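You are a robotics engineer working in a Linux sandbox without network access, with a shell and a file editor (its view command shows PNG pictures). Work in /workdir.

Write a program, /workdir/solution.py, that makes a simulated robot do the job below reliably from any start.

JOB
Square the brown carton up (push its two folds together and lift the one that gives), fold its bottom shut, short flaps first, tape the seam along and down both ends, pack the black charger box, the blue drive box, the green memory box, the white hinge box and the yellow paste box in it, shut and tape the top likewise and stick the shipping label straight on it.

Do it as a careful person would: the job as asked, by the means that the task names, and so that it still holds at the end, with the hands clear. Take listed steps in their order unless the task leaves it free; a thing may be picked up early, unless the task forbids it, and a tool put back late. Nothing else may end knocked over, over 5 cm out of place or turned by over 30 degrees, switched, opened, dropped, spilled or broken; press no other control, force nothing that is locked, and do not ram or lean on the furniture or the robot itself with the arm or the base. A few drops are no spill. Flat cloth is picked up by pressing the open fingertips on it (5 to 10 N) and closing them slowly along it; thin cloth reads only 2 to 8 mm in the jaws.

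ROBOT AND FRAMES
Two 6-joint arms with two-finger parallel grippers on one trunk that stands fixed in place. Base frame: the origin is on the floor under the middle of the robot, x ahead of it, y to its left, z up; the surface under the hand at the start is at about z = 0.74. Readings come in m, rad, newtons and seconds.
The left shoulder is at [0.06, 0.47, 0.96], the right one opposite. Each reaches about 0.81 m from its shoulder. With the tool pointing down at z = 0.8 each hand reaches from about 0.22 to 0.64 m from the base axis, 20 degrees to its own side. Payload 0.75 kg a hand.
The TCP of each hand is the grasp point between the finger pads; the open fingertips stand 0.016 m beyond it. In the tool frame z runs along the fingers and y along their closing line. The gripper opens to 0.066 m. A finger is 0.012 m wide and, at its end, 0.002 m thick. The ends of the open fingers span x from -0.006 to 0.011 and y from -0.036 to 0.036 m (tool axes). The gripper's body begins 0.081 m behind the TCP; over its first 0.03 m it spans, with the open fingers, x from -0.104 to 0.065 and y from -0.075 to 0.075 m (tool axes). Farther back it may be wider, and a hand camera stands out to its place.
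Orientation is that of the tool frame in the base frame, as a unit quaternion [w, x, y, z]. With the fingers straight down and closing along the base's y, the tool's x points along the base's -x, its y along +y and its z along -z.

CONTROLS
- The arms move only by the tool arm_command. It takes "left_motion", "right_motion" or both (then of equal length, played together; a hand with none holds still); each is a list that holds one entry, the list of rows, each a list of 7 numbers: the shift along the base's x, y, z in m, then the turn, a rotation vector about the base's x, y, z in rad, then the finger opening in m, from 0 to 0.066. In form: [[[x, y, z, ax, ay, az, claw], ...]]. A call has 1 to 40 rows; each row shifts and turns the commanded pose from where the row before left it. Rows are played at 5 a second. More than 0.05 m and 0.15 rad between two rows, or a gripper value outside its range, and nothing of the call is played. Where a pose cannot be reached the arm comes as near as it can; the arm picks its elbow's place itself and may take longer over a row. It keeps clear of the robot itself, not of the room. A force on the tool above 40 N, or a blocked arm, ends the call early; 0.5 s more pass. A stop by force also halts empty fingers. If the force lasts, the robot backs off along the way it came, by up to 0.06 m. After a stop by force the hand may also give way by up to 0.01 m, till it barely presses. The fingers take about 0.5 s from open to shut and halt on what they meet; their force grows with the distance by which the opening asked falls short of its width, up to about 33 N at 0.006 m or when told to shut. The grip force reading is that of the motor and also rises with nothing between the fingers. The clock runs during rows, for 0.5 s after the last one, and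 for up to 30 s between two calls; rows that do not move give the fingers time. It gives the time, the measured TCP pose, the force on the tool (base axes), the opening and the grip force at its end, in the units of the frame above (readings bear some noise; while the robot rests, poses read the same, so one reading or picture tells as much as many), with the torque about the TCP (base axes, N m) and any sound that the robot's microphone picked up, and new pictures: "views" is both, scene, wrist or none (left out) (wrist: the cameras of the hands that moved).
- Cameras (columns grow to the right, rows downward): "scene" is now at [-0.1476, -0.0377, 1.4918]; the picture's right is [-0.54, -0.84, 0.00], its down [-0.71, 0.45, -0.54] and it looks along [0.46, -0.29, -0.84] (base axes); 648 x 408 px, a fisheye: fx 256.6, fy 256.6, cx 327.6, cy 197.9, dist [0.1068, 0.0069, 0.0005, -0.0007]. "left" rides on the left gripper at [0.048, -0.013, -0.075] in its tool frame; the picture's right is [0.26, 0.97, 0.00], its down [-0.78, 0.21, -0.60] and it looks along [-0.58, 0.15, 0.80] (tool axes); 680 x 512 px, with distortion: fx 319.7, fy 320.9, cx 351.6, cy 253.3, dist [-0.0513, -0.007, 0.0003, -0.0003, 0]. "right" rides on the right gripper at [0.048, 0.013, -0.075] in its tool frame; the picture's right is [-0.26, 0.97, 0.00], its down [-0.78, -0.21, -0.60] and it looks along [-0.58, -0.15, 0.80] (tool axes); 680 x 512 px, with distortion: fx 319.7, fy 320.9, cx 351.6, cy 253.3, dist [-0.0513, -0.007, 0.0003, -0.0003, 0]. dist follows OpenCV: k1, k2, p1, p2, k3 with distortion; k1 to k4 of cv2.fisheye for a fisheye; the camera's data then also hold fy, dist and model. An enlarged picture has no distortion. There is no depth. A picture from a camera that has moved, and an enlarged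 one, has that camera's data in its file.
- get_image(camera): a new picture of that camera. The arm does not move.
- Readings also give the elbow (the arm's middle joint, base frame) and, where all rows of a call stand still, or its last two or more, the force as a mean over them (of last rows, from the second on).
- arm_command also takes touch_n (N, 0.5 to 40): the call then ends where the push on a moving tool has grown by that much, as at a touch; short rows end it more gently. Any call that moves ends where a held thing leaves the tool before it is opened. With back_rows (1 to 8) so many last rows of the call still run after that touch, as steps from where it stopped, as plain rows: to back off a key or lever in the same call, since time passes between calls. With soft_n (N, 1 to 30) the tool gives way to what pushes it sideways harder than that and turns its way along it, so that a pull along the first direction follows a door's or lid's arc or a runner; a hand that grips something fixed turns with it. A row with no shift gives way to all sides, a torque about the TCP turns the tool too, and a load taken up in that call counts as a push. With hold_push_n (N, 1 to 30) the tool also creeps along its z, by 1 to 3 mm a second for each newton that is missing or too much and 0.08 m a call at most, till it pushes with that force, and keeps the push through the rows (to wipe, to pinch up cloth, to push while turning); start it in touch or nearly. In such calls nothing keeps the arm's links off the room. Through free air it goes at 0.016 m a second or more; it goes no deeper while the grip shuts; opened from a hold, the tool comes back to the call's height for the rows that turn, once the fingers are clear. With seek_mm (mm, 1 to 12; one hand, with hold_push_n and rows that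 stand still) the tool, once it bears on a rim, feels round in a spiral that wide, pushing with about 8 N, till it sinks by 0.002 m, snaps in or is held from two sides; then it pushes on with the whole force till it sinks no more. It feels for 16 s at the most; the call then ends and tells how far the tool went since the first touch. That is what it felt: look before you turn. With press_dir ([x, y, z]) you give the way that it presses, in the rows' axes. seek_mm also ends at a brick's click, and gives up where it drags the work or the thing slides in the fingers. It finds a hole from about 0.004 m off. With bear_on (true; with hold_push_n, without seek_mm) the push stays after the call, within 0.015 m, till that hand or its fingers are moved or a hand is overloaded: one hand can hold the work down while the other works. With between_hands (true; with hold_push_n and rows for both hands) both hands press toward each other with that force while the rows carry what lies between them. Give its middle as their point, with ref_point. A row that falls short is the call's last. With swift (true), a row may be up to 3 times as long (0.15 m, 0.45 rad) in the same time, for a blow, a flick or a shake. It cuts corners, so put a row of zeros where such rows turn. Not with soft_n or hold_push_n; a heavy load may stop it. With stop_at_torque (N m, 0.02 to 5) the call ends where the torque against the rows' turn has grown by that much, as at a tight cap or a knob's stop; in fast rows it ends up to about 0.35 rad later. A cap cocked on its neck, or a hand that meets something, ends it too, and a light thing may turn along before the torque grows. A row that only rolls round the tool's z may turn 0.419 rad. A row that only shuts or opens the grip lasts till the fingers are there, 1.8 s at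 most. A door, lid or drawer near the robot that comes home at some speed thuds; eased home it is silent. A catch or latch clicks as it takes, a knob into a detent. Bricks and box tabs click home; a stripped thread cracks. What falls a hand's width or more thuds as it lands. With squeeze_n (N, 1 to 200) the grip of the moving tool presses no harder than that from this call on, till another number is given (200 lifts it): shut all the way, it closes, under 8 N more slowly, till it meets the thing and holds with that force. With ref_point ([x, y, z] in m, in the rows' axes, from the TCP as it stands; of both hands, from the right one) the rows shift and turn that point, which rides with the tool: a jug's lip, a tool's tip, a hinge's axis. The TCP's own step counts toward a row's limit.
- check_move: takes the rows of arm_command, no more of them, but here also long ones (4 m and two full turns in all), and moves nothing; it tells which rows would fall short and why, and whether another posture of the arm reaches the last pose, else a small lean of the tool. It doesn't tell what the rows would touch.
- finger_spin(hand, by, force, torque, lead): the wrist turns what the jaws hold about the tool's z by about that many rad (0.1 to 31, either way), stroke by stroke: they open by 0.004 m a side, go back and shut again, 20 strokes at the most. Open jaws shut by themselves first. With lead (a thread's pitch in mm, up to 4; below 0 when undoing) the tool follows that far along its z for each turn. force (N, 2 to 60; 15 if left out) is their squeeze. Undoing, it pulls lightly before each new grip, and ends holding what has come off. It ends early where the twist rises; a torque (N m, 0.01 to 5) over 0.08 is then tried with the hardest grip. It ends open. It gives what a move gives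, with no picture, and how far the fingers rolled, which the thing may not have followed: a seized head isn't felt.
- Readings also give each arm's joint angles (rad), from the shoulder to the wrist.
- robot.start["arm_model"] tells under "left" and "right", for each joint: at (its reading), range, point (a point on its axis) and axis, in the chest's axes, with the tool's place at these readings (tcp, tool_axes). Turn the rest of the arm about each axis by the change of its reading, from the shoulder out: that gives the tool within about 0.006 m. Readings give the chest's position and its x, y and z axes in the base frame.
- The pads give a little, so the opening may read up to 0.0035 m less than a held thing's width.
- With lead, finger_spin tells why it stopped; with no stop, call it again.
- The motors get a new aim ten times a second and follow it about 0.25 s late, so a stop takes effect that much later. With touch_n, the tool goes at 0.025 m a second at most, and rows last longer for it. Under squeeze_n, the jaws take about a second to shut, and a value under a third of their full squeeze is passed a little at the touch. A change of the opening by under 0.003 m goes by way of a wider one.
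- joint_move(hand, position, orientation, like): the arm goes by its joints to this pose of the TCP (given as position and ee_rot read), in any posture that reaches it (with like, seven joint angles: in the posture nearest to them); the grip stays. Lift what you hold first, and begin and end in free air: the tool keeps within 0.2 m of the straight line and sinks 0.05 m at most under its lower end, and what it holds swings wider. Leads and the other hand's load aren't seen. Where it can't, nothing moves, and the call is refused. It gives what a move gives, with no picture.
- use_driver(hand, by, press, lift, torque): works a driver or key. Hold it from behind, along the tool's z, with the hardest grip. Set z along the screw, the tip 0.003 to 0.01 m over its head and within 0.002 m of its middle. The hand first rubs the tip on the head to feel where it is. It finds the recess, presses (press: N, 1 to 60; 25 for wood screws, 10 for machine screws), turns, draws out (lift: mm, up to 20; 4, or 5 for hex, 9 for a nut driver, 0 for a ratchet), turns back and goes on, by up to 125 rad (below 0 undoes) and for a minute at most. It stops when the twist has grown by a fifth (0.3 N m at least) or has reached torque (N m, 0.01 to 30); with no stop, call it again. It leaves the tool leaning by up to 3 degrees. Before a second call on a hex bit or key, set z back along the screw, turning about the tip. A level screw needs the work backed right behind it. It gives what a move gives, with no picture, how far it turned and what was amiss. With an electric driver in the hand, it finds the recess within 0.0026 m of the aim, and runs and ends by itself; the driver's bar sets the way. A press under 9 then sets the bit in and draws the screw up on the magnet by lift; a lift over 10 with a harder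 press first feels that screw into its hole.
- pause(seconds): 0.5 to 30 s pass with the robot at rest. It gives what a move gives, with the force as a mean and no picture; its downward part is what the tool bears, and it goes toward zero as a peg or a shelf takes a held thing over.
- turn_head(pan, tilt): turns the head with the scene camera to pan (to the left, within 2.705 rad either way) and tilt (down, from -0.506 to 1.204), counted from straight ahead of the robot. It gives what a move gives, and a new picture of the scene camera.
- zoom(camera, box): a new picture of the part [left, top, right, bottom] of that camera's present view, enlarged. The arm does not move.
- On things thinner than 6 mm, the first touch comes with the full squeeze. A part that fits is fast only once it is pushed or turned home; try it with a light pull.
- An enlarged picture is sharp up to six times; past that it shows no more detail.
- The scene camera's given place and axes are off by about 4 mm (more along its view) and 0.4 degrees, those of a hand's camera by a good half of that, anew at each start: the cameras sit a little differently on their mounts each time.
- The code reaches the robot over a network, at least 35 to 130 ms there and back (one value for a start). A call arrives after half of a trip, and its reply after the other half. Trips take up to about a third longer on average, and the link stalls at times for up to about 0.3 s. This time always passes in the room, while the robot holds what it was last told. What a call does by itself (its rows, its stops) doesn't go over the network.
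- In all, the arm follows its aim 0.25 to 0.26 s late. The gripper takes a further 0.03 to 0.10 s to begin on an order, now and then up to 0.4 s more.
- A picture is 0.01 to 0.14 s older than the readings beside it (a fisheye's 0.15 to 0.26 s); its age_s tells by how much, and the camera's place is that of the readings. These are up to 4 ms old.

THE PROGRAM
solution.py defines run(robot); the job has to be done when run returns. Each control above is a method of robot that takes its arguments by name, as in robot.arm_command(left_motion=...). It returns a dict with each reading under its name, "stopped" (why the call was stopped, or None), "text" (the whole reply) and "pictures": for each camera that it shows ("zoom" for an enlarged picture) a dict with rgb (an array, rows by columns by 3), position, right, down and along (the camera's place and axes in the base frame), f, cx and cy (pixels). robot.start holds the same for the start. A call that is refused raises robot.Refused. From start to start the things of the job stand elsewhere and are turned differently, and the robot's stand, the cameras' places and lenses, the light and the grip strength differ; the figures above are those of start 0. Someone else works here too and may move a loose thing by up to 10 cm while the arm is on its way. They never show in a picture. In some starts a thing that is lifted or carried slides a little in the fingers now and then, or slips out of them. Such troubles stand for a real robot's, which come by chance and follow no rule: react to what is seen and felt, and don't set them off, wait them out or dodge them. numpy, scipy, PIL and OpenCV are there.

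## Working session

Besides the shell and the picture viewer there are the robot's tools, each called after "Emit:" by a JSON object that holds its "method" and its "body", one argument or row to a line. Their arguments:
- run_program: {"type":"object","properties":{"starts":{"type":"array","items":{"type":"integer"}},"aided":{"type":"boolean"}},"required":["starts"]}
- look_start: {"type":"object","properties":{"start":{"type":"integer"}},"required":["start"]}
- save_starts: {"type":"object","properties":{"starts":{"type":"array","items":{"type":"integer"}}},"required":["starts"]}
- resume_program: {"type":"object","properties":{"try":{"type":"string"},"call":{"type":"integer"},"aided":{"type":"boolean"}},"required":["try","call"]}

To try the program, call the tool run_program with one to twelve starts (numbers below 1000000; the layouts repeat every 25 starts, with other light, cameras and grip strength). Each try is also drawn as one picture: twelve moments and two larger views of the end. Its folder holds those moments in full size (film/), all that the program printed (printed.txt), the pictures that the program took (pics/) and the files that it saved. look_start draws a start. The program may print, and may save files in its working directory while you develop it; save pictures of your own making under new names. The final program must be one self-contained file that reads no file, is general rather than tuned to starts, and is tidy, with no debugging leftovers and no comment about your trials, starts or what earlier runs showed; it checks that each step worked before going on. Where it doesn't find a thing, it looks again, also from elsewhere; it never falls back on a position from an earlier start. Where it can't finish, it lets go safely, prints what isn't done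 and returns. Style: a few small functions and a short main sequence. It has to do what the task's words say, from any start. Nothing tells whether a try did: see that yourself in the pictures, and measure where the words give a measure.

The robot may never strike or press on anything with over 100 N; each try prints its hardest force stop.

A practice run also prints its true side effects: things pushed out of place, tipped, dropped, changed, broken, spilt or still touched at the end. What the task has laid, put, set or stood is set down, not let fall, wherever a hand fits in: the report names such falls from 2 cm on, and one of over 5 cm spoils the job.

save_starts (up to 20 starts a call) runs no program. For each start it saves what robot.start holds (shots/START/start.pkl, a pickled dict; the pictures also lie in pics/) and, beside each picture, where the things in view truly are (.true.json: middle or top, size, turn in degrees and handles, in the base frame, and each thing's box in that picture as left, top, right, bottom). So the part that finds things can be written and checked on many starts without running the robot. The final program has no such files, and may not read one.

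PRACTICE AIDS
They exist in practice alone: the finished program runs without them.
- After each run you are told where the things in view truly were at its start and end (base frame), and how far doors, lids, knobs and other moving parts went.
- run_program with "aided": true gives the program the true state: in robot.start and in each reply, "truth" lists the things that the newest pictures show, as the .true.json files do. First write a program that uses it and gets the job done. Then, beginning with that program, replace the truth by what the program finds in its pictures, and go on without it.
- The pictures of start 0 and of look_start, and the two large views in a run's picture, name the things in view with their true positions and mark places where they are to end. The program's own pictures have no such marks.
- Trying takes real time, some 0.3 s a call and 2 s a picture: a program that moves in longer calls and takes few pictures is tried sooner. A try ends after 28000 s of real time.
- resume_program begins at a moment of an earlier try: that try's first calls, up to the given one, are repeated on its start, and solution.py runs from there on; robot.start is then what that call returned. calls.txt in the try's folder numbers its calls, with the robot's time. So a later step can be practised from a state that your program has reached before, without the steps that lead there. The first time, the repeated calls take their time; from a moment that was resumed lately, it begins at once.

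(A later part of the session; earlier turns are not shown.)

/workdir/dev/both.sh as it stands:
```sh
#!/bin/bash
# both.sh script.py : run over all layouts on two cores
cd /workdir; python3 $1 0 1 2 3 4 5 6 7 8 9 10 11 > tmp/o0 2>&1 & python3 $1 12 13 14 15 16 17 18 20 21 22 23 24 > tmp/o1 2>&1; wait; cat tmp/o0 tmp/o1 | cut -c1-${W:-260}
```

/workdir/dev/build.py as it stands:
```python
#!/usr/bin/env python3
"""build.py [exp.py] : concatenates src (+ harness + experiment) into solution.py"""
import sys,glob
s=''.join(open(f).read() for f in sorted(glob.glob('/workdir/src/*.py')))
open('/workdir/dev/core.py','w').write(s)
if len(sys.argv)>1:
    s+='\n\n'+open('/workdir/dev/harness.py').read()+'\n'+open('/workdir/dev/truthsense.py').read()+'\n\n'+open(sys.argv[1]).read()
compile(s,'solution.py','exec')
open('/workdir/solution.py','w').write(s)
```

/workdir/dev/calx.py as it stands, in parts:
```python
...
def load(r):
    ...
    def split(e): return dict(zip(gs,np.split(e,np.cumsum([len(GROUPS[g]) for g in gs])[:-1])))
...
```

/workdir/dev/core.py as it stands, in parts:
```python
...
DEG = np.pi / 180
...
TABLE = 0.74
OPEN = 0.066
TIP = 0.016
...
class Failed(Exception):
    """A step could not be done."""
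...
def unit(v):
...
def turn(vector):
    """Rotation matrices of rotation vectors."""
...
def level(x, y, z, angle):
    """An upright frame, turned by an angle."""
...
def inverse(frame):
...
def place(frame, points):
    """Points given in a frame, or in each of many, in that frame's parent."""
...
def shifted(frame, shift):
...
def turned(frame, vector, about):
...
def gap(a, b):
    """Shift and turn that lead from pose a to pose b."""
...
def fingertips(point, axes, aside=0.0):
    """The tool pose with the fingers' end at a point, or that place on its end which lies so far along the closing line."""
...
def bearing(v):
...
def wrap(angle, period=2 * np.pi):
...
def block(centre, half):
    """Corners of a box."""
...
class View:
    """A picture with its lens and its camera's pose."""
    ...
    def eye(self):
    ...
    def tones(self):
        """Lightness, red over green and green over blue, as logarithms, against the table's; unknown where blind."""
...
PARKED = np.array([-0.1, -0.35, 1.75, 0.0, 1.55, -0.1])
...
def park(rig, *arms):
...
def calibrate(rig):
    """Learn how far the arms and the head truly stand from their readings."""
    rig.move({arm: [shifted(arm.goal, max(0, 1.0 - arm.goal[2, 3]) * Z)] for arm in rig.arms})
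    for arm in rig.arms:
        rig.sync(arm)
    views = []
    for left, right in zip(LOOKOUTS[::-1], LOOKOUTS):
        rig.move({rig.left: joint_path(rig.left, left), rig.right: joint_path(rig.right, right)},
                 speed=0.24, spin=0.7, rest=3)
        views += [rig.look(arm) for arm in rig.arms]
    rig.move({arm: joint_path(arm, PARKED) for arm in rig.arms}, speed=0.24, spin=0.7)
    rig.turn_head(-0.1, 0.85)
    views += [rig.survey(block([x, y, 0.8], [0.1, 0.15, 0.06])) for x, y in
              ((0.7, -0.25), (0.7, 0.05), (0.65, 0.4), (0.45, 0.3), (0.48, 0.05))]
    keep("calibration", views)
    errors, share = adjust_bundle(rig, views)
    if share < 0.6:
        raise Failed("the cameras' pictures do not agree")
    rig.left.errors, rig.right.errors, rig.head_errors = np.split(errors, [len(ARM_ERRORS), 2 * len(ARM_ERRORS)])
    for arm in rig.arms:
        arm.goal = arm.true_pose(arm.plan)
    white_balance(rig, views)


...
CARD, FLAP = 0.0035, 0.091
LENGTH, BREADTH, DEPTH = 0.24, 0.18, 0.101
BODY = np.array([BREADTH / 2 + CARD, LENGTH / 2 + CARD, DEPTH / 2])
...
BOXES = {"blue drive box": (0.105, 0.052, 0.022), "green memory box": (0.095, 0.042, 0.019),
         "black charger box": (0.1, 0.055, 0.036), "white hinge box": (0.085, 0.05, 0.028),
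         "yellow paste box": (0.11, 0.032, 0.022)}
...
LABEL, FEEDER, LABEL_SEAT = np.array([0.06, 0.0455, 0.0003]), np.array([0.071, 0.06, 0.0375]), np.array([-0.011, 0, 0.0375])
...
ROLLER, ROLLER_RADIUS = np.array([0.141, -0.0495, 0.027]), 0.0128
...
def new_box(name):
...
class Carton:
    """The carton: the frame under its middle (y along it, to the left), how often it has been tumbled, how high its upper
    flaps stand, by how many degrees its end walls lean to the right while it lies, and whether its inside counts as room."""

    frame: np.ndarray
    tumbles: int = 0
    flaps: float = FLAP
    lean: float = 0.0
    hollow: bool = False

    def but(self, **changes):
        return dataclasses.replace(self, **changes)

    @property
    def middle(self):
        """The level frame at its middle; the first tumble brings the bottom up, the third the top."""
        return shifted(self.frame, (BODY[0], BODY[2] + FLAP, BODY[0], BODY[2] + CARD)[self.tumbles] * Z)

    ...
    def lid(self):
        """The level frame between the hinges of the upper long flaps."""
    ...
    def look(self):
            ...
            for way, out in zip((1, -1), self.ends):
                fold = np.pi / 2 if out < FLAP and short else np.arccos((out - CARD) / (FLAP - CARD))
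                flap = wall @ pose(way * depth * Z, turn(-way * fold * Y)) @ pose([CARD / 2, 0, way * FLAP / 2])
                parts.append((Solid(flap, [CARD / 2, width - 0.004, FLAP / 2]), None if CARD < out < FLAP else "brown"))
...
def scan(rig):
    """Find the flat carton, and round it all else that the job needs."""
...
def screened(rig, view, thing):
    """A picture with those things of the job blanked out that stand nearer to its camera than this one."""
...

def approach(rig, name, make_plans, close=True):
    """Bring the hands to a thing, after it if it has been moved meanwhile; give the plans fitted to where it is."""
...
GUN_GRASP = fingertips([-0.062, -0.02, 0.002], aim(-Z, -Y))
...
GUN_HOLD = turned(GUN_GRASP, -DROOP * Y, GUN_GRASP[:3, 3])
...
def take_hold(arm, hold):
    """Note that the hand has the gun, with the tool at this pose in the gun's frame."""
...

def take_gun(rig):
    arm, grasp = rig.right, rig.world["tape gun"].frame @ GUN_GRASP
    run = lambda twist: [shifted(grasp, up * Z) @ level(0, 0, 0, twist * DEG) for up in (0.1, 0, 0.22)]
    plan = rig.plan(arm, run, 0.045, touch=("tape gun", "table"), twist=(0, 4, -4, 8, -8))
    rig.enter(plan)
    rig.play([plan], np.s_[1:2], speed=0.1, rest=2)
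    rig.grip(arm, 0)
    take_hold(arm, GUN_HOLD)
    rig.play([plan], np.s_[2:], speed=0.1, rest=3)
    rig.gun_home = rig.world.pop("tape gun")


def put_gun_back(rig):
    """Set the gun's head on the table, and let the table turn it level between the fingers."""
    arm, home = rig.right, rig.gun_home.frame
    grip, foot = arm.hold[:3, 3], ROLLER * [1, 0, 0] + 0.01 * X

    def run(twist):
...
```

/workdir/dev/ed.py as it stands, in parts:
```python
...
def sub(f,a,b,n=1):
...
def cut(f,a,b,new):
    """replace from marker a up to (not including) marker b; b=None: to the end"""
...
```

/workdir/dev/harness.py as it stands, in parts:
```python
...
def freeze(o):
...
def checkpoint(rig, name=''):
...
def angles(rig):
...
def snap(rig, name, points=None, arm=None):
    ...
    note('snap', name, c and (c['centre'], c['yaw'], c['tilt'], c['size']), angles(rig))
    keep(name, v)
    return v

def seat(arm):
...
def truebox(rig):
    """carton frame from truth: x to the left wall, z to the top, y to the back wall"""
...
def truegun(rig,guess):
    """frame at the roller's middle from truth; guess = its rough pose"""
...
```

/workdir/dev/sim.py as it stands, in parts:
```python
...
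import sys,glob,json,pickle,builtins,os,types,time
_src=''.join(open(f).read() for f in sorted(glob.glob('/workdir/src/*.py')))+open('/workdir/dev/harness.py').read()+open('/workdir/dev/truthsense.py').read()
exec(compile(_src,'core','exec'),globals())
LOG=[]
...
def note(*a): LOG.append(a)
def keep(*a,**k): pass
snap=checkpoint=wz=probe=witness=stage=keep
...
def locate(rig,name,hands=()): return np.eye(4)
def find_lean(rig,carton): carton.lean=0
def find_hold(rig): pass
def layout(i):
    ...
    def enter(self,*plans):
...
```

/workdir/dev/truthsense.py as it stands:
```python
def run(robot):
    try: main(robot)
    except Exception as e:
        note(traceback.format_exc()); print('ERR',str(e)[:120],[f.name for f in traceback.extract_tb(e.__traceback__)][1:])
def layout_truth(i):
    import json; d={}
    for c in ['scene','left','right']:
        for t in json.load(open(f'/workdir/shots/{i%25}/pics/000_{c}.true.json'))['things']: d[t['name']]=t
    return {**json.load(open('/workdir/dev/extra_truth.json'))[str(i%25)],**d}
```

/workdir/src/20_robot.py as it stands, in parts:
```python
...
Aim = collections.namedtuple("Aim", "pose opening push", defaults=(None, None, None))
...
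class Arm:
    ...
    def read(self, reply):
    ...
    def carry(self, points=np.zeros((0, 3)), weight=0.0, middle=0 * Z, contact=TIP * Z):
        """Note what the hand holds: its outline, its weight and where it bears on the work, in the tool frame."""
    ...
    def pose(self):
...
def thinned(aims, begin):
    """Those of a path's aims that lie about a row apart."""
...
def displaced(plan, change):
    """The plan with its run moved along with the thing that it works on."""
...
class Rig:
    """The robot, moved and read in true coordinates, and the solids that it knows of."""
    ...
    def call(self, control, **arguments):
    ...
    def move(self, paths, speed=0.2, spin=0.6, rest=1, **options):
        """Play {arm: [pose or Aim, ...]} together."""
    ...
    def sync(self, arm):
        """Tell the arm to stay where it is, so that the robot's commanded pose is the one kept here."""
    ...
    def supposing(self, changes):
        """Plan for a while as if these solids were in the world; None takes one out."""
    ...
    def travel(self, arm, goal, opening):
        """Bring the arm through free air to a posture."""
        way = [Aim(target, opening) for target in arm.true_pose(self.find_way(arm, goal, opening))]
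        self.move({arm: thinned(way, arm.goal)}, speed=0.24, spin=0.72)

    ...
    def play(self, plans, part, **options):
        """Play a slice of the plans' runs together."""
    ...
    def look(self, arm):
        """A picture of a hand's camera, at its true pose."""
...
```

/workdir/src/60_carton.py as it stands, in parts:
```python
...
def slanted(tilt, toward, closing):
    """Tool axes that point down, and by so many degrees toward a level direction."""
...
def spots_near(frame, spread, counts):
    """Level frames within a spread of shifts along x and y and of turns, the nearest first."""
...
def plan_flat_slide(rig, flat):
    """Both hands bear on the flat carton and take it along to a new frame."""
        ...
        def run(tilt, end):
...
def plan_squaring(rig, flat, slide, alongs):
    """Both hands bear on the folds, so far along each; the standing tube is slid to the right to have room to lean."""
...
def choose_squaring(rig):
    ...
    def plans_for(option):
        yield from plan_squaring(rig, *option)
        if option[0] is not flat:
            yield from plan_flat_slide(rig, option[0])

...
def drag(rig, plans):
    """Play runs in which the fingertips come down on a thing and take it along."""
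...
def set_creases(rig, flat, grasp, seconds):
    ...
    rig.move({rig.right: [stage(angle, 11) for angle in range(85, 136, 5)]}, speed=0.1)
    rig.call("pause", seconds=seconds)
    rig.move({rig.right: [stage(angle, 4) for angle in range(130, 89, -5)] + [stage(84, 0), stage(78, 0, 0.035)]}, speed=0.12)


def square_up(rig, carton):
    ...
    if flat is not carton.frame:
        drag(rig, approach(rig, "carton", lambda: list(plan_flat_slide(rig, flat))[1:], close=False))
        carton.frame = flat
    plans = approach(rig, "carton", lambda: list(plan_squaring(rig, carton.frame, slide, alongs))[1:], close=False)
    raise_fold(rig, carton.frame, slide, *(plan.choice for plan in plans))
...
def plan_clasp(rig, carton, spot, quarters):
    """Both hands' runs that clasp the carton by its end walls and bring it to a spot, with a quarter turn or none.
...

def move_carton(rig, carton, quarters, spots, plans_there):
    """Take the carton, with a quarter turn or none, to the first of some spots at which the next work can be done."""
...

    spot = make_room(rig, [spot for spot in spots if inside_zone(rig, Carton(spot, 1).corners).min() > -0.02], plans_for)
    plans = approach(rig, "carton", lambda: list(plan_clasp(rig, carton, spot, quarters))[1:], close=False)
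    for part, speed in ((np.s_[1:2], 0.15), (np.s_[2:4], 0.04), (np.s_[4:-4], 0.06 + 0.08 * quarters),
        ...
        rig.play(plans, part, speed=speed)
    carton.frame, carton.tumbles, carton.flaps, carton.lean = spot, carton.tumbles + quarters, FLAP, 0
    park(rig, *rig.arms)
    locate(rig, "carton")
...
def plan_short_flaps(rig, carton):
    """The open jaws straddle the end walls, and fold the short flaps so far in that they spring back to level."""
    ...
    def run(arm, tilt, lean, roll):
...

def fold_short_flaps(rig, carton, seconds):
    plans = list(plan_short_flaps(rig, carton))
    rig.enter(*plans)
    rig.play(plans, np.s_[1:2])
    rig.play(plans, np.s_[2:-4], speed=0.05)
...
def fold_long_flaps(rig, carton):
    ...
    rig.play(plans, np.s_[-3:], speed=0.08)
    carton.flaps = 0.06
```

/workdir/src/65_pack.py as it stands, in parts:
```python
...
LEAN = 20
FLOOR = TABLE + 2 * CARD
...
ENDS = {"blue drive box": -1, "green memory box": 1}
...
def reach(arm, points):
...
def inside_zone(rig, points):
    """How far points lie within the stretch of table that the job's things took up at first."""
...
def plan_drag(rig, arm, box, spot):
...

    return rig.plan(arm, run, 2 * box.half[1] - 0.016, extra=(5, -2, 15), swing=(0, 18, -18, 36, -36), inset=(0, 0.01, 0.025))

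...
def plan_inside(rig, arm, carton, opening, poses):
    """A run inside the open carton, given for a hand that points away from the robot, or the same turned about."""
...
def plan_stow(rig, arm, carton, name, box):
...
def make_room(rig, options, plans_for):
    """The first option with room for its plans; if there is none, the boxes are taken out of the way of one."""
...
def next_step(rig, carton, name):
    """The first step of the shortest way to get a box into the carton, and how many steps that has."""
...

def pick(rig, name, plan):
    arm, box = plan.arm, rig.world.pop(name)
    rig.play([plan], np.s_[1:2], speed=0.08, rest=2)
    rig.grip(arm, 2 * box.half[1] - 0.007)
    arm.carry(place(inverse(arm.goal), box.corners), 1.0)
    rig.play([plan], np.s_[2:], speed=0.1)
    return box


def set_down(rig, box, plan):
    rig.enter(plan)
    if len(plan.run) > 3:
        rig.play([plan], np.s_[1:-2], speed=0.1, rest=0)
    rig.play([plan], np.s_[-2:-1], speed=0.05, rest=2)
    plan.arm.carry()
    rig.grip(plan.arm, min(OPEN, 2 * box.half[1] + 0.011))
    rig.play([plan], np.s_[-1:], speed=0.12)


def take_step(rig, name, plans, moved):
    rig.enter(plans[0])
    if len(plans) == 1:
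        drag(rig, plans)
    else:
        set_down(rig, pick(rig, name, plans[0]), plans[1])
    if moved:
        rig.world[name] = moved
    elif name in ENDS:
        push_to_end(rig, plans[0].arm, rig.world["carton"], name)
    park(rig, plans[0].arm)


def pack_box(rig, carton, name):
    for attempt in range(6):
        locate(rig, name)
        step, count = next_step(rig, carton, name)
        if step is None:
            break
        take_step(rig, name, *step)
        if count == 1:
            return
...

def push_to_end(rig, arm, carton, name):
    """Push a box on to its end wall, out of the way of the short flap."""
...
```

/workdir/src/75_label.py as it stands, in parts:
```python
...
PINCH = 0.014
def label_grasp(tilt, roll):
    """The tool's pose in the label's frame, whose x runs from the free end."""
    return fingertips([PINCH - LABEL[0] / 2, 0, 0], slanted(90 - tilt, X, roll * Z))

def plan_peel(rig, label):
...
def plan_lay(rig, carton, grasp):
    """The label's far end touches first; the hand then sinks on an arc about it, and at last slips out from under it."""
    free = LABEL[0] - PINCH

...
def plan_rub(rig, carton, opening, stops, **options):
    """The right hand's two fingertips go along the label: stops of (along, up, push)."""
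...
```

View /workdir/tmp/a.png

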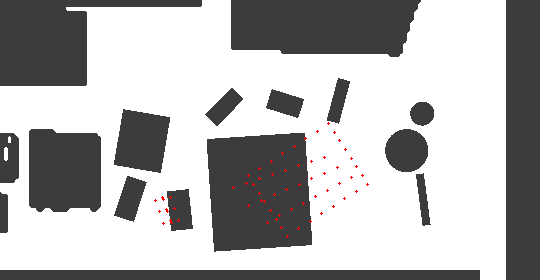

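```bash
cd /workdir && python3 - <<'E'
import sys; sys.path.insert(0,'/workdir/dev')
from ed import *
sub('60','''        yield from plan_squaring(rig, *option)
''','''        yield from plan_squaring(rig, *option)
        yield from plan_tumble(rig, Carton(option[0] @ pose(-option[1] * Y)))
''')
sub('60','''def move_carton(''','''def plan_tumble(rig, carton):
    return itertools.islice(plan_clasp(rig, carton, carton.frame, 1), 1, None)


def move_carton(''')
sub('60','''    spot = make_room(rig, [spot for spot in spots if inside_zone(rig, Carton(spot, 1).corners).min() > -0.02], plans_for)
''','''    spot = make_room(rig, [spot for spot in spots if inside_zone(rig, place(spot, block(0, BODY))).min() > -0.02], plans_for)
''')
sub('65','''extra=(5, -2, 15), swing=(0, 18, -18, 36, -36), inset=(0, 0.01, 0.025))''','''extra=(5, -2, 15, 28),
                    swing=(0, 18, -18, 36, -36, 60, -60, 90, -90), inset=(0, 0.01, 0.025))''')
cut('65','def push_to_end',None,'''def plan_push(rig, arm, carton, name):
    """One finger pushes a box on to its end wall, out of the way of the short flap."""
    def poses(sign):
        def at(along, up, roll=0):
            side = sign * ENDS[name]
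            return fingertips([0.016, side * along, FLOOR - TABLE + up], turn(side * roll * DEG * X) @ slanted(LEAN, X, Y))

        last = LENGTH / 2 - BOXES[name][1] - OPEN / 2 - 0.003
        return [at(-0.01, 0.22), at(-0.02, 0.035), at(-0.02, 0.005), at(0, 0.005), at(last, 0.005, 9), at(0, 0.01), at(0, 0.22)]

    return plan_inside(rig, arm, carton, 0.0, poses)


def push_to_end(rig, arm, carton, name):
    plan = plan_push(rig, arm, carton, name)
    rig.enter(plan)
    rig.play([plan], np.s_[1:2], speed=0.12, rest=0)
    rig.move({arm: [plan.run[2], plan.run[3]._replace(opening=0.02), plan.run[4]._replace(opening=OPEN)]}, speed=0.035, rest=3)
    rig.play([plan], np.s_[5:], speed=0.12)


def plan_packing(rig, carton):
    """The right hand can work all over the open carton's floor, and the carton can be slid on afterward."""
    for name in ENDS:
        yield plan_stow(rig, rig.right, carton, name, new_box(name))
    with rig.supposing(dict.fromkeys(BOXES)):
        plans = list(plan_clasp(rig, carton, carton.frame, 0))
    yield from plans
''')
open('src/90_main.py','w').write('''

# ---------------------------------------------------------------- the job

def work_spots():
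    """Where the right arm can take the tape gun along the seam: the carton lies about on a circle round its shoulder."""
    return spots_near(level(0.4, -0.22, TABLE, 33 * DEG), (0.08, 0.12, 12 * DEG), (9, 9, 3))


def turn_bottom_up(rig, carton):
    move_carton(rig, carton, 1, work_spots(), plan_closing)


def turn_upright(rig, carton):
    move_carton(rig, carton, 1, spots_near(level(0.4, -0.22, TABLE, 10 * DEG), (0.08, 0.12, 10 * DEG), (9, 9, 3)), plan_tumble)
    spots = spots_near(level(0.4, -0.26, TABLE, 0), (0.1, 0.14, 0), (11, 13, 1))
    move_carton(rig, carton, 1, sorted(spots, key=lambda spot: reach(rig.right, spot[:3, 3])), plan_packing)


def slide_to_work(rig, carton):
    move_carton(rig, carton, 0, work_spots(), plan_closing)
''')
E
cat > tmp/t7.py <<'E'
import sys; sys.path.insert(0,'/workdir/dev')
import sim
from sim import *
sim.WHY=False
def rooms():
    r=' '.join('%.2f'%a[1] if a[0]=='room' else a[1][:3]+('!' if a[2] is None else '') for a in LOG if a[0] in('room','aside')); LOG.clear(); return r
fm=lambda c:'(%.2f %.2f %d)'%(*c.frame[:2,3],bearing(c.frame[:3,0])/DEG)
for i in map(int,sys.argv[1:]):
    rig=layout(i); t=time.time(); c=rig.world['carton']; out=[fm(c)]
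    try:
        square_up(rig,c); out+=['sq',rooms(),fm(c)]
        turn_bottom_up(rig,c); out+=['t1',rooms(),fm(c)]; c.flaps=CARD
        turn_upright(rig,c); out+=['t3',rooms(),fm(c)]
        pickle.dump(freeze(rig.world),open(f'/workdir/tmp/up{i}.pkl','wb'))
    except Failed as e: out+=[rooms(),str(e)]
    print(i,*out,'%.0fs'%(time.time()-t),flush=True)
E
timeout 570 dev/both.sh tmp/t7.py; pkill -f t7.py; cat tmp/o0 tmp/o1 | wc -l
```

```text
0 (0.42 -0.20 12) sq 0.26 (0.43 -0.24 12) t1 0.36 (0.40 -0.22 33) t3 bla 0.27 0.28 (0.34 -0.31 0) 27s
1 (0.41 -0.28 0) sq blu bla 0.38 (0.41 -0.28 0) t1 0.48 (0.40 -0.22 33) t3 bla 0.12 0.29 (0.30 -0.33 0) 62s
2 (0.41 -0.07 0) sq 0.42 (0.41 -0.11 0) t1 0.48 (0.40 -0.22 33) t3 0.29 0.29 (0.30 -0.33 0) 14s
3 (0.41 -0.18 0) sq 0.41 (0.41 -0.18 0) t1 0.48 (0.40 -0.22 33) t3 blu bla 0.37 0.28 (0.30 -0.33 0) 22s
4 (0.44 -0.25 -3) sq 0.30 (0.44 -0.25 -3) t1 0.34 (0.42 -0.22 33) t3 0.37 0.35 (0.34 -0.31 0) 16s
5 (0.34 -0.13 24) sq blu yel 0.15 (0.40 -0.16 24) t1 0.38 (0.42 -0.22 33) t3 0.29 0.28 (0.30 -0.33 0) 84s
6 (0.45 -0.05 -3) sq 0.48 (0.45 -0.05 -3) t1 0.48 (0.40 -0.22 33) t3 0.37 0.27 (0.34 -0.31 0) 14s
7 (0.45 -0.02 -8) sq 0.38 (0.45 -0.06 -8) t1 bla 0.63 (0.40 -0.22 45) t3 0.05 0.35 (0.34 -0.28 0) 81s
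8 (0.35 -0.26 10) sq 0.11 (0.36 -0.30 10) t1 0.19 (0.36 -0.22 33) 0.00 the arms have no room to work 70s
9 (0.46 -0.18 0) sq 0.41 (0.46 -0.18 0) t1 0.48 (0.40 -0.22 33) t3 blu! bla blu! 0.26 0.27 (0.34 -0.31 0) 18s
10 (0.41 -0.18 19) sq bla 0.13 (0.41 -0.18 19) t1 0.47 (0.40 -0.22 33) t3 bla 0.27 0.27 (0.34 -0.31 0) 48s
11 (0.41 -0.08 -3) sq 0.25 (0.40 -0.12 -3) t1 0.48 (0.40 -0.22 33) t3 0.12 0.29 (0.30 -0.33 0) 33s
12 (0.42 -0.05 -1) sq 0.65 (0.42 -0.09 -1) t1 0.34 (0.40 -0.22 33) t3 bla 0.26 0.35 (0.34 -0.24 0) 25s
13 (0.37 -0.10 3) sq bla 0.62 (0.37 -0.10 3) t1 0.62 (0.38 -0.22 33) t3 0.29 0.28 (0.30 -0.33 0) 33s
14 (0.34 -0.04 7) sq 0.28 (0.35 -0.11 7) t1 0.44 (0.38 -0.22 33) t3 0.05 0.30 (0.30 -0.26 0) 55s
15 (0.39 -0.25 3) sq 0.33 (0.39 -0.25 3) t1 0.65 (0.40 -0.22 33) t3 bla 0.27 0.29 (0.30 -0.33 0) 22s
16 (0.36 -0.25 -9) sq 0.40 (0.36 -0.25 -9) t1 0.48 (0.40 -0.22 33) t3 blu! bla blu! 0.12 0.20 (0.30 -0.33 0) 45s
17 (0.39 -0.08 15) sq bla 0.37 (0.40 -0.12 15) t1 0.65 (0.40 -0.22 33) t3 0.24 0.35 (0.30 -0.31 0) 28s
18 (0.41 -0.08 0) sq 0.37 (0.41 -0.12 0) t1 0.49 (0.40 -0.22 33) t3 0.27 0.28 (0.30 -0.33 0) 14s
20 (0.41 -0.09 -11) sq 0.35 (0.41 -0.09 -11) t1 0.35 (0.40 -0.22 33) t3 bla 0.23 0.29 (0.30 -0.33 0) 22s
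21 (0.39 -0.11 -5) sq 0.37 (0.39 -0.11 -5) t1 0.37 (0.42 -0.22 33) t3 0.42 0.28 (0.30 -0.33 0) 15s
22 (0.47 -0.03 -8) sq 0.27 (0.47 -0.07 -8) t1 0.50 (0.40 -0.22 45) t3 0.05 0.35 (0.34 -0.28 0) 75s
23 (0.37 -0.16 -4) sq 0.38 (0.36 -0.20 -4) t1 0.35 (0.40 -0.22 33) t3 0.12 0.29 (0.30 -0.33 0) 42s
24 (0.39 -0.15 -27) 0.00 the arms have no room to work 26s
24
```

```bash
cd /workdir && awk '/^def main\(robot\)/{f=1} f' runs/059_start19/solution.py | cut -c1-260; dev/mont.py tmp/a.png 4 0.5 runs/059_start19/s28[458]*.png runs/059_start19/s29*.png runs/066_start19/s29[46]*.png runs/066_start19/s30[01]*.png runs/066_start19/s313*.png runs/064_start19/s285*.png
```

```text
def main(robot):
    rig=restore(robot,'056_start19',220); L,R=rig.arms; c=rig.world['carton']
    move_carton(rig,c,level(0.40,-0.19,TABLE,36*DEG),0); park(rig,L,R); find_carton(rig,c); checkpoint(rig,'slid')
    fold_short_flaps(rig,c,20); park(rig,L,R); find_carton(rig,c); checkpoint(rig,'short')
    fold_long_flaps(rig,c); park(rig,L,R); find_carton(rig,c); checkpoint(rig,'long')
    tape_seam(rig,c); park(rig,L,R); find_carton(rig,c); checkpoint(rig,'taped')
    lab=find_label(rig); p=plan_peel(rig,lab); rig.enter(p); rig.play([p],np.s_[1:3],speed=0.04,rest=2)
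    snap(rig,'pre',arm=L); snap(rig,'pre',block(lab[:3,3],[.1,.1,.05])); rig.grip(L,0); checkpoint(rig,'pinched')
    for k in (3,4,5):
        rig.play([p],np.s_[k:k+1],speed=0.04); snap(rig,'peel',block(lab[:3,3]+.05*Z,[.1,.1,.08]))
    snap(rig,'held',arm=L); checkpoint(rig,'peeled')
```

View /workdir/tmp/a.png

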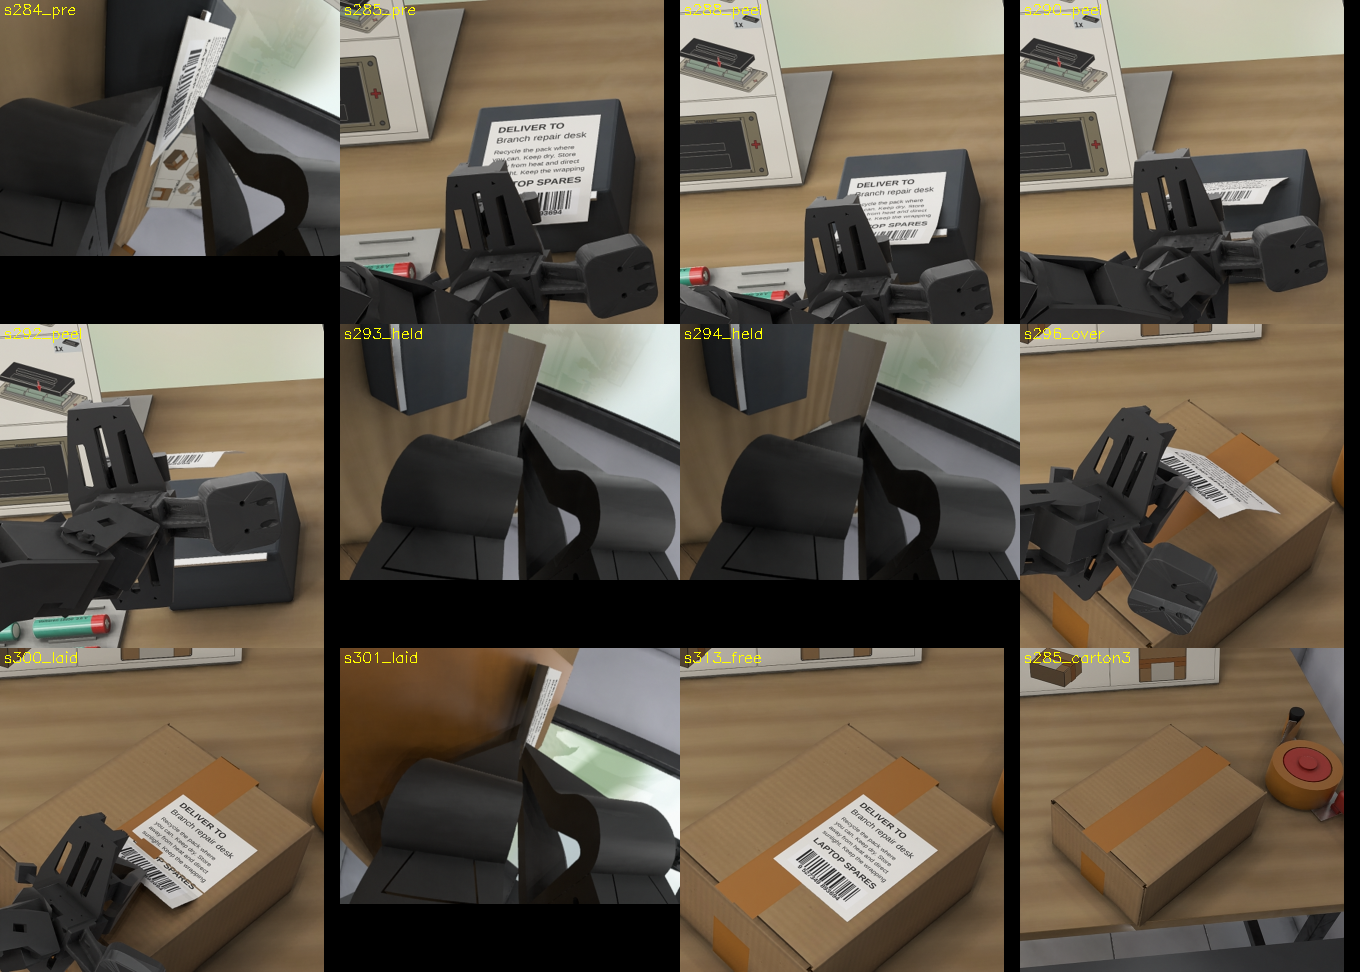

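```bash
cd /workdir && python3 - <<'E'
import sys; sys.path.insert(0,'/workdir/dev')
from ed import *
sub('50','''            rig.enter(plan)
            rig.move({arm: [arm.goal]}, rest=2)
            views.append(screened(rig, rig.look(arm), thing))
            park(rig, arm)
''','''            before = arm.plan, arm.opening
            rig.enter(plan)
            views.append(screened(rig, rig.look(arm), thing))
            rig.travel(arm, *before)
''')
cut('50','def approach','def find_lean','''def approach(rig, name, plans, close=True):
    """Bring the hands to a thing and look at it again, with their own cameras first if close; fit the plans to where it is."""
    corners = rig.world[name].corners
    rig.enter(*plans)
    change = locate(rig, name, [plan.arm for plan in plans] * close)
    if np.linalg.norm(place(change, corners) - corners, axis=1).max() > 0.015:
        raise Failed(f"the {name} is no longer where it was")
    return [displaced(plan, change) for plan in plans]


''')
sub('20','''        self.move({arm: thinned(way, arm.goal)}, speed=0.24, spin=0.72)''','''        self.move({arm: thinned(way, arm.goal)}, speed=0.24, spin=0.72, rest=2)''')
sub('60','lambda: list(plan_flat_slide(rig, flat))[1:]','list(plan_flat_slide(rig, flat))[1:]')
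sub('60','lambda: list(plan_squaring(rig, carton.frame, slide, alongs))[1:]','list(plan_squaring(rig, carton.frame, slide, alongs))[1:]')
sub('60','lambda: list(plan_clasp(rig, carton, spot, quarters))[1:]','list(plan_clasp(rig, carton, spot, quarters))[1:]')
sub('60','''    plans = list(plan_short_flaps(rig, carton))
    rig.enter(*plans)
''','''    plans = approach(rig, "carton", list(plan_short_flaps(rig, carton)), close=False)
''')
sub('60','def fold_short_flaps(rig, carton, seconds):','def fold_short_flaps(rig, carton):')
sub('60','''    rig.call("pause", seconds=seconds)
    snap(rig, "short", block(carton.lid[:3, 3], [0.14, 0.16, 0.1]))
    rig.play(plans, np.s_[-4:], speed=0.08)
''','''    rig.call("pause", seconds=20)
    snap(rig, "short", block(carton.lid[:3, 3], [0.14, 0.16, 0.1]))
    rig.play(plans, np.s_[-4:], speed=0.08)
    park(rig, *rig.arms)
    carton.short_flaps_in = True
    locate(rig, "carton")
''')
sub('60','''    carton.flaps = 0.06
''','''    carton.flaps = 0.06
    park(rig, *rig.arms)
    locate(rig, "carton")
''')
sub('60','''    carton.frame, carton.tumbles, carton.flaps, carton.lean = spot, carton.tumbles + quarters, FLAP, 0
''','''    rig.world["carton"] = Carton(spot, carton.tumbles + quarters)
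''')
sub('40','''    hollow: bool = False
''','''    short_flaps_in: bool = False
    hollow: bool = False
''')
sub('40','''                fold = np.pi / 2 if out < FLAP and short else np.arccos((out - CARD) / (FLAP - CARD))
''','''                out = CARD if short and self.short_flaps_in and way == 2 - self.tumbles else out
                fold = np.arccos((out - CARD) / (FLAP - CARD))
''')
cut('65','def pick(','def plan_push','''def pick(rig, name, plan):
    arm, box = plan.arm, rig.world[name]
    rig.play([plan], np.s_[1:2], speed=0.08, rest=2)
    rig.grip(arm, 2 * box.half[1] - 0.008)
    if abs(arm.width - 2 * box.half[1] + 0.002) > 0.0045:
        raise Failed(f"the {name} is not between the fingers")
    arm.carry(place(inverse(arm.goal), box.corners), 1.0)
    del rig.world[name]
    rig.play([plan], np.s_[2:], speed=0.1)
    return box


def set_down(rig, box, plan):
    rig.enter(plan)
    if len(plan.run) > 3:
        rig.play([plan], np.s_[1:-2], speed=0.1, rest=0)
    rig.play([plan], np.s_[-2:-1], speed=0.05, rest=2)
    plan.arm.carry()
    rig.grip(plan.arm, min(OPEN, 2 * box.half[1] + 0.011))
    rig.play([plan], np.s_[-1:], speed=0.12)


def take_step(rig, name, plans, moved):
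    (first,) = approach(rig, name, plans[:1])
    if len(plans) == 1:
        drag(rig, [first])
    else:
        set_down(rig, pick(rig, name, first), plans[1])
    if moved:
        rig.world[name] = moved
        locate(rig, name, [first.arm])
    elif name in ENDS:
        push_to_end(rig, first.arm, rig.world["carton"], name)
    park(rig, first.arm)


def pack_box(rig, carton, name):
    locate(rig, "carton")
    locate(rig, name)
    for _ in range(6):
        step, count = next_step(rig, carton, name)
        if step is None:
            break
        take_step(rig, name, *step)
        if count == 1:
            return
    raise Failed(f"the {name} cannot be got hold of")


''')
cut('70','def take_gun','def put_gun_back','''def take_gun(rig):
    locate(rig, "tape gun")
    arm, grasp = rig.right, rig.world["tape gun"].frame @ GUN_GRASP
    run = lambda twist: [shifted(grasp, up * Z) @ level(0, 0, 0, twist * DEG) for up in (0.1, 0, 0.22)]
    plans = approach(rig, "tape gun", [rig.plan(arm, run, 0.045, touch=("tape gun", "table"), twist=(0, 4, -4, 8, -8))])
    rig.play(plans, np.s_[1:2], speed=0.1, rest=2)
    rig.grip(arm, 0)
    if abs(arm.width - 0.02) > 0.006:
        raise Failed("the tape gun's handle is not between the fingers")
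    take_hold(arm, GUN_HOLD)
    rig.gun_home = rig.world.pop("tape gun")
    rig.play(plans, np.s_[2:], speed=0.1, rest=3)


''')
sub('70','''    take_gun(rig)
    first,''','''    persist(rig, take_gun)
    first,''')
sub('70','''    put_gun_back(rig)
''','''    put_gun_back(rig)
    park(rig, *rig.arms)
    locate(rig, "carton")
    locate(rig, "tape gun")
''')
sub('75','PINCH - LABEL[0] / 2','PINCH - LABEL[0]')
sub('75','free = LABEL[0] - PINCH','free = 2 * LABEL[0] - PINCH')
s=open('src/75_label.py').read()+'''

def peel_label(rig):
    """Pinch the label's free end and draw it up off the feeder; give the tool's pose in the label's frame."""
    locate(rig, "label feeder")
    (plan,) = approach(rig, "label feeder", [plan_peel(rig, rig.world["label feeder"].frame @ pose(LABEL_SEAT))], close=False)
    rig.play([plan], np.s_[1:3], speed=0.04, rest=2)
    rig.grip(rig.left, 0)
    rig.play([plan], np.s_[3:], speed=0.04)
    grasp = label_grasp(**plan.choice)
    rig.left.carry(place(inverse(grasp) @ turned(np.eye(4), 28 * DEG * Y, place(grasp, TIP * Z)), block(0, LABEL)))
    return grasp


def stick_label(rig, carton):
    grasp = persist(rig, peel_label)
    locate(rig, "carton")
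    outline, rig.left.carried = rig.left.carried, rig.left.carried[:0]
    lay = plan_lay(rig, carton, grasp)
    rig.left.carried = outline
    rig.enter(lay)
    rig.left.carry()
    snap(rig, "label", block(carton.lid[:3, 3], [0.1, 0.12, 0.04]))
    rig.play([lay], np.s_[1:6], speed=0.03)
    press = plan_rub(rig, carton, 0.04, [(0.035, 0.06, 0), (0.035, 0.002, 0), (0.035, 0, 5), (0.035, 0, 0), (0.035, 0.05, 0)])
    rig.enter(press)
    rig.play([press], np.s_[1:3], speed=0.05)
    rig.move({rig.left: [lay.run[6]._replace(opening=0.009)]}, speed=0.01, rest=3)
    rig.play([lay], np.s_[7:8], speed=0.02)
    rig.play([lay], np.s_[8:], speed=0.08)
    rig.play([press], np.s_[3:], speed=0.08)
    park(rig, rig.left)
    snap(rig, "label", block(carton.lid[:3, 3], [0.1, 0.12, 0.04]))


def rub_label(rig, carton):
    """Press the label on all over."""
    stops = [stop for along in (0.045, 0.015, -0.015, -0.045) for stop in ((along, 0.012, 0), (along, 0, 6), (along, 0.012, 0))]
    for opening in (0.062, 0.02):
        plan = plan_rub(rig, carton, opening, [(0.045, 0.04, 0)] + stops + [(-0.045, 0.04, 0)])
        rig.enter(plan)
        rig.play([plan], np.s_[1:], speed=0.05)
    park(rig, rig.right)
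'''
open('src/75_label.py','w').write(s)
s=open('src/90_main.py').read()+'''

def back_off(rig):
    """Stop pressing, draw the empty hands back and up, and park them."""
    for arm in rig.arms:
        if not len(arm.carried):
            rig.sync(arm)
            if np.abs(arm.plan - PARKED).max() > 0.2:
                rig.grip(arm, min(OPEN, max(arm.width, arm.opening) + 0.012))
                rig.move({arm: [shifted(arm.goal @ pose(-0.03 * Z), 0.03 * Z)]}, speed=0.08)
                park(rig, arm)


def persist(rig, step, *arguments, tries=3):
    """Do a step, and after trouble back off and try it again."""
    for left in reversed(range(tries)):
        try:
            return step(rig, *arguments)
        except Failed as trouble:
            note("TROUBLE", step.__name__, trouble)
            if not left:
                raise
            back_off(rig)


def steps():
    """The job's steps in order: what each does, how, and how often it is tried."""
    def shutting(side):
        return [(f"fold the {side} short flaps", fold_short_flaps, 2), (f"fold the {side} long flaps", fold_long_flaps, 2),
                (f"tape the {side}", tape_seam, 1)]

    return [("square the carton up", square_up, 3), ("turn it bottom up", turn_bottom_up, 2), *shutting("bottom"),
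            ("lay it down", lay_down, 2), ("stand it up", stand_up, 2),
            *((f"pack the {name}", functools.partial(pack_box, name=name), 4) for name in BOXES),
            ("slide it out", slide_to_work, 2), *shutting("top"), ("stick the label on", stick_label, 1), ("rub it on", rub_label, 2)]
'''
s=s.replace('def turn_upright(rig, carton):','def lay_down(rig, carton):').replace('''plan_tumble)
    spots =''','''plan_tumble)


def stand_up(rig, carton):
    spots =''').replace('step.__name__, ','')
open('src/90_main.py','w').write(s)
E
cat > dev/truthsense.py <<'E'
def layout_truth(i):
    import json; d={}
    for c in ['scene','left','right']:
        for t in json.load(open(f'/workdir/shots/{i%25}/pics/000_{c}.true.json'))['things']: d[t['name']]=t
    return {**json.load(open('/workdir/dev/extra_truth.json'))[str(i%25)],**d}
def pack_view(v):
    d={k:x for k,x in v.__dict__.items() if k not in('rgb','tones','arm')}; d['arm']=v.arm and v.arm.name
    d['jpg']=cv2.imencode('.jpg',v.rgb,[1,97])[1]; d['mask']=cv2.imencode('.png',np.isnan(v.tones[...,0]).astype(np.uint8))[1]; return d
def unpack_view(d,mask=True):
    v=View.__new__(View); v.__dict__.update(d); v.rgb=cv2.imdecode(d['jpg'],1)
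    if mask: v.tones[cv2.imdecode(d['mask'],0)>0]=np.nan
    return v
def true_frame(rig,name,guess):
    f=getattr(rig,'fresh',{})
    if name in BOXES and name in f:
        t=f[name]; a=bearing(guess[:3,0]); return level(*t['centre'],a+wrap(t['yaw']*DEG-a,np.pi))
    if name=='tape gun' and 'red tape gun' in f: t=f['red tape gun']; return level(*t['centre'][:2],TABLE,t['yaw']*DEG)
    if name=='label feeder' and 'shipping label' in f: t=f['shipping label']; return level(*t['centre'],(t['yaw']+90)*DEG)@pose(-LABEL_SEAT)
    if name=='held gun' and 'red tape gun' in f: return truegun(rig,guess@pose(ROLLER))@pose(-ROLLER)
    if name=='carton' and 'brown carton' in f:
        c=rig.world['carton']; B,a=truebox(rig); y=unit(B[:3,0]*[1,1,0]); y*=np.sign(y@guess[:3,1]); F=level(B[0,3],B[1,3],TABLE,bearing(y)-np.pi/2)
        if c.tumbles==0: F=level(*f['brown carton']['centre'][:2],TABLE,bearing(y)-np.pi/2)
        return F
@contextlib.contextmanager
def hush():
    global note; n=note; note=lambda *a:0
    try: yield
    finally: note=n
def witness(rig,name,s,views):
    with hush():
        try: F=true_frame(rig,name,s.frame)
        except Exception: F=None
    P=pose(ROLLER) if name=='held gun' else np.eye(4); old=rig.right.pose@inverse(rig.right.hold) if name=='held gun' else rig.world[name].frame
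    fmt=lambda g:'%.0f %.0f %.0f %.1f'%(*g[:3]*1000,np.linalg.norm(g[3:])/DEG)
    note('SEE',name.split()[0],''.join(v.arm.name[0] if v.arm else 'h' for v in views),'%.2f %.2f'%s[:2],'moved',fmt(gap(old@P,s.frame@P)),'err',fmt(gap(F@P,s.frame@P)) if F is not None else '?',
         *(['lean',rig.world['carton'].lean,angles(rig)] if name=='carton' else []))
    rig.seen=getattr(rig,'seen',0)+1
    keep('see%d_%s'%(rig.seen,name.split()[0]),dict(name=name,s=s,views=[pack_view(v) for v in views],true=F,old=old,thing=rig.world.get(name) if name=='carton' else None,hold=getattr(rig.right,'hold',None)))
def probe(rig,c):
    R=rig.right; want=inverse(c.lid)@R.goal@inverse(R.hold)@pose(ROLLER); got=inverse(c.lid)@R.pose@inverse(R.hold)@pose(ROLLER)
    note('ROLL want',np.round(want[:3,3]*1000),'got',np.round(got[:3,3]*1000),'w%.1f'%(R.width*1000),'T%.2f'%(getattr(rig,'torque',Z)@c.lid[:3,0]),rig.heard.replace('heard: ',' ')[-40:])
def job(rig,first=0,last=99):
    for k,(what,step,tries) in list(enumerate(steps()))[first:last]:
        note('STEP',k,what); rig.step=k
        persist(rig,lambda rig:step(rig,rig.world['carton']),tries=tries)
        c=rig.world['carton']; snap(rig,'step%02d'%k,c.corners); rig.step=k+1; checkpoint(rig)
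def run(robot):
    try: main(robot); print('END')
    except Exception as e:
        note(traceback.format_exc()); print('ERR step',getattr(_RIG,'step',-1),'call',getattr(_RIG,'calls',0),str(e)[:100],[f.name for f in traceback.extract_tb(e.__traceback__)][-4:])
E
python3 - <<'E'
import sys; sys.path.insert(0,'/workdir/dev')
from ed import *
sub('dev/harness.py','''    keep(name, v)
    return v
''','''    keep(name, pack_view(v))
    return v
''')
sub('30','    keep("calibration", views)\n','')
E
cat > dev/e.py <<'E'
def main(robot):
    rig=Rig(robot); rig.calls=0
    calibrate(rig); scan(rig); rig.step=0; checkpoint(rig)
    job(rig)
E
cat > tmp/t9.py <<'E'
import sys; sys.path.insert(0,'/workdir/dev')
import sim
from sim import *
sim.WHY=False
def grip(self,arm,opening,**k):
    self.move({arm:[Aim(opening=opening)]}); arm.width=opening+.006 if opening else .02
Rig.grip=grip
def rooms():
    r=' '.join('%.2f'%a[1] if a[0]=='room' else a[1][:3]+('!' if a[2] is None else '') if a[0]=='aside' else a[1] if a[0]=='route' else 'T(%s)'%a[1] if a[0]=='TROUBLE' else 'ROW'+a[3] for a in LOG if a[0] in('room','aside','TROUBLE','route','ROW')); LOG.clear(); return r
_ts=take_step
def ts(rig,name,plans,moved):
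    LOG.append(('route',('d' if len(plans)==1 else 'c' if moved else 's')+plans[0].arm.name[0].upper())); _ts(rig,name,plans,moved)
sim.take_step=ts
for i in map(int,sys.argv[1:]):
    rig=layout(i); t=time.time(); out=[]
    try:
        for k,(what,step,tries) in enumerate(steps()):
            pickle.dump(freeze(rig.world),open(f'/workdir/tmp/dry/w{i}_{k}.pkl','wb'))
            step(rig,rig.world['carton']); r=rooms()
            if r: out+=['%d:%s'%(k,r)]
    except Failed as e: out+=['%d:'%k,rooms(),'FAIL',str(e)]
    print(i,*out,'%.0fs robot %.0fs'%(time.time()-t,rig.t),flush=True)
E
time python3 tmp/t9.py 2 21
```

```text
2 0:0.42 1:0.48 5:0.29 6:0.29 7:dL sR 8:dL sR 9:dL sR 10:dR sR 11:sR 12:0.61 39s robot 803s
21 0:0.37 1:0.37 5:0.42 6:0.28 7:dL sR 8:dR sR 9:dL sR 10:sR 11:sR 12:0.61 47s robot 802s
real	1m26.361s
user	1m26.091s
sys	0m0.332s
```

```bash
cd /workdir && python3 dev/build.py dev/e.py
(nice -n 19 python3 tmp/t9.py 0 1 3 4 5 6 7 8 9 10 11 12 13 14 15 16 17 18 20 22 23 24 > tmp/o2 2>&1 &)
```

```text
(no output)
```

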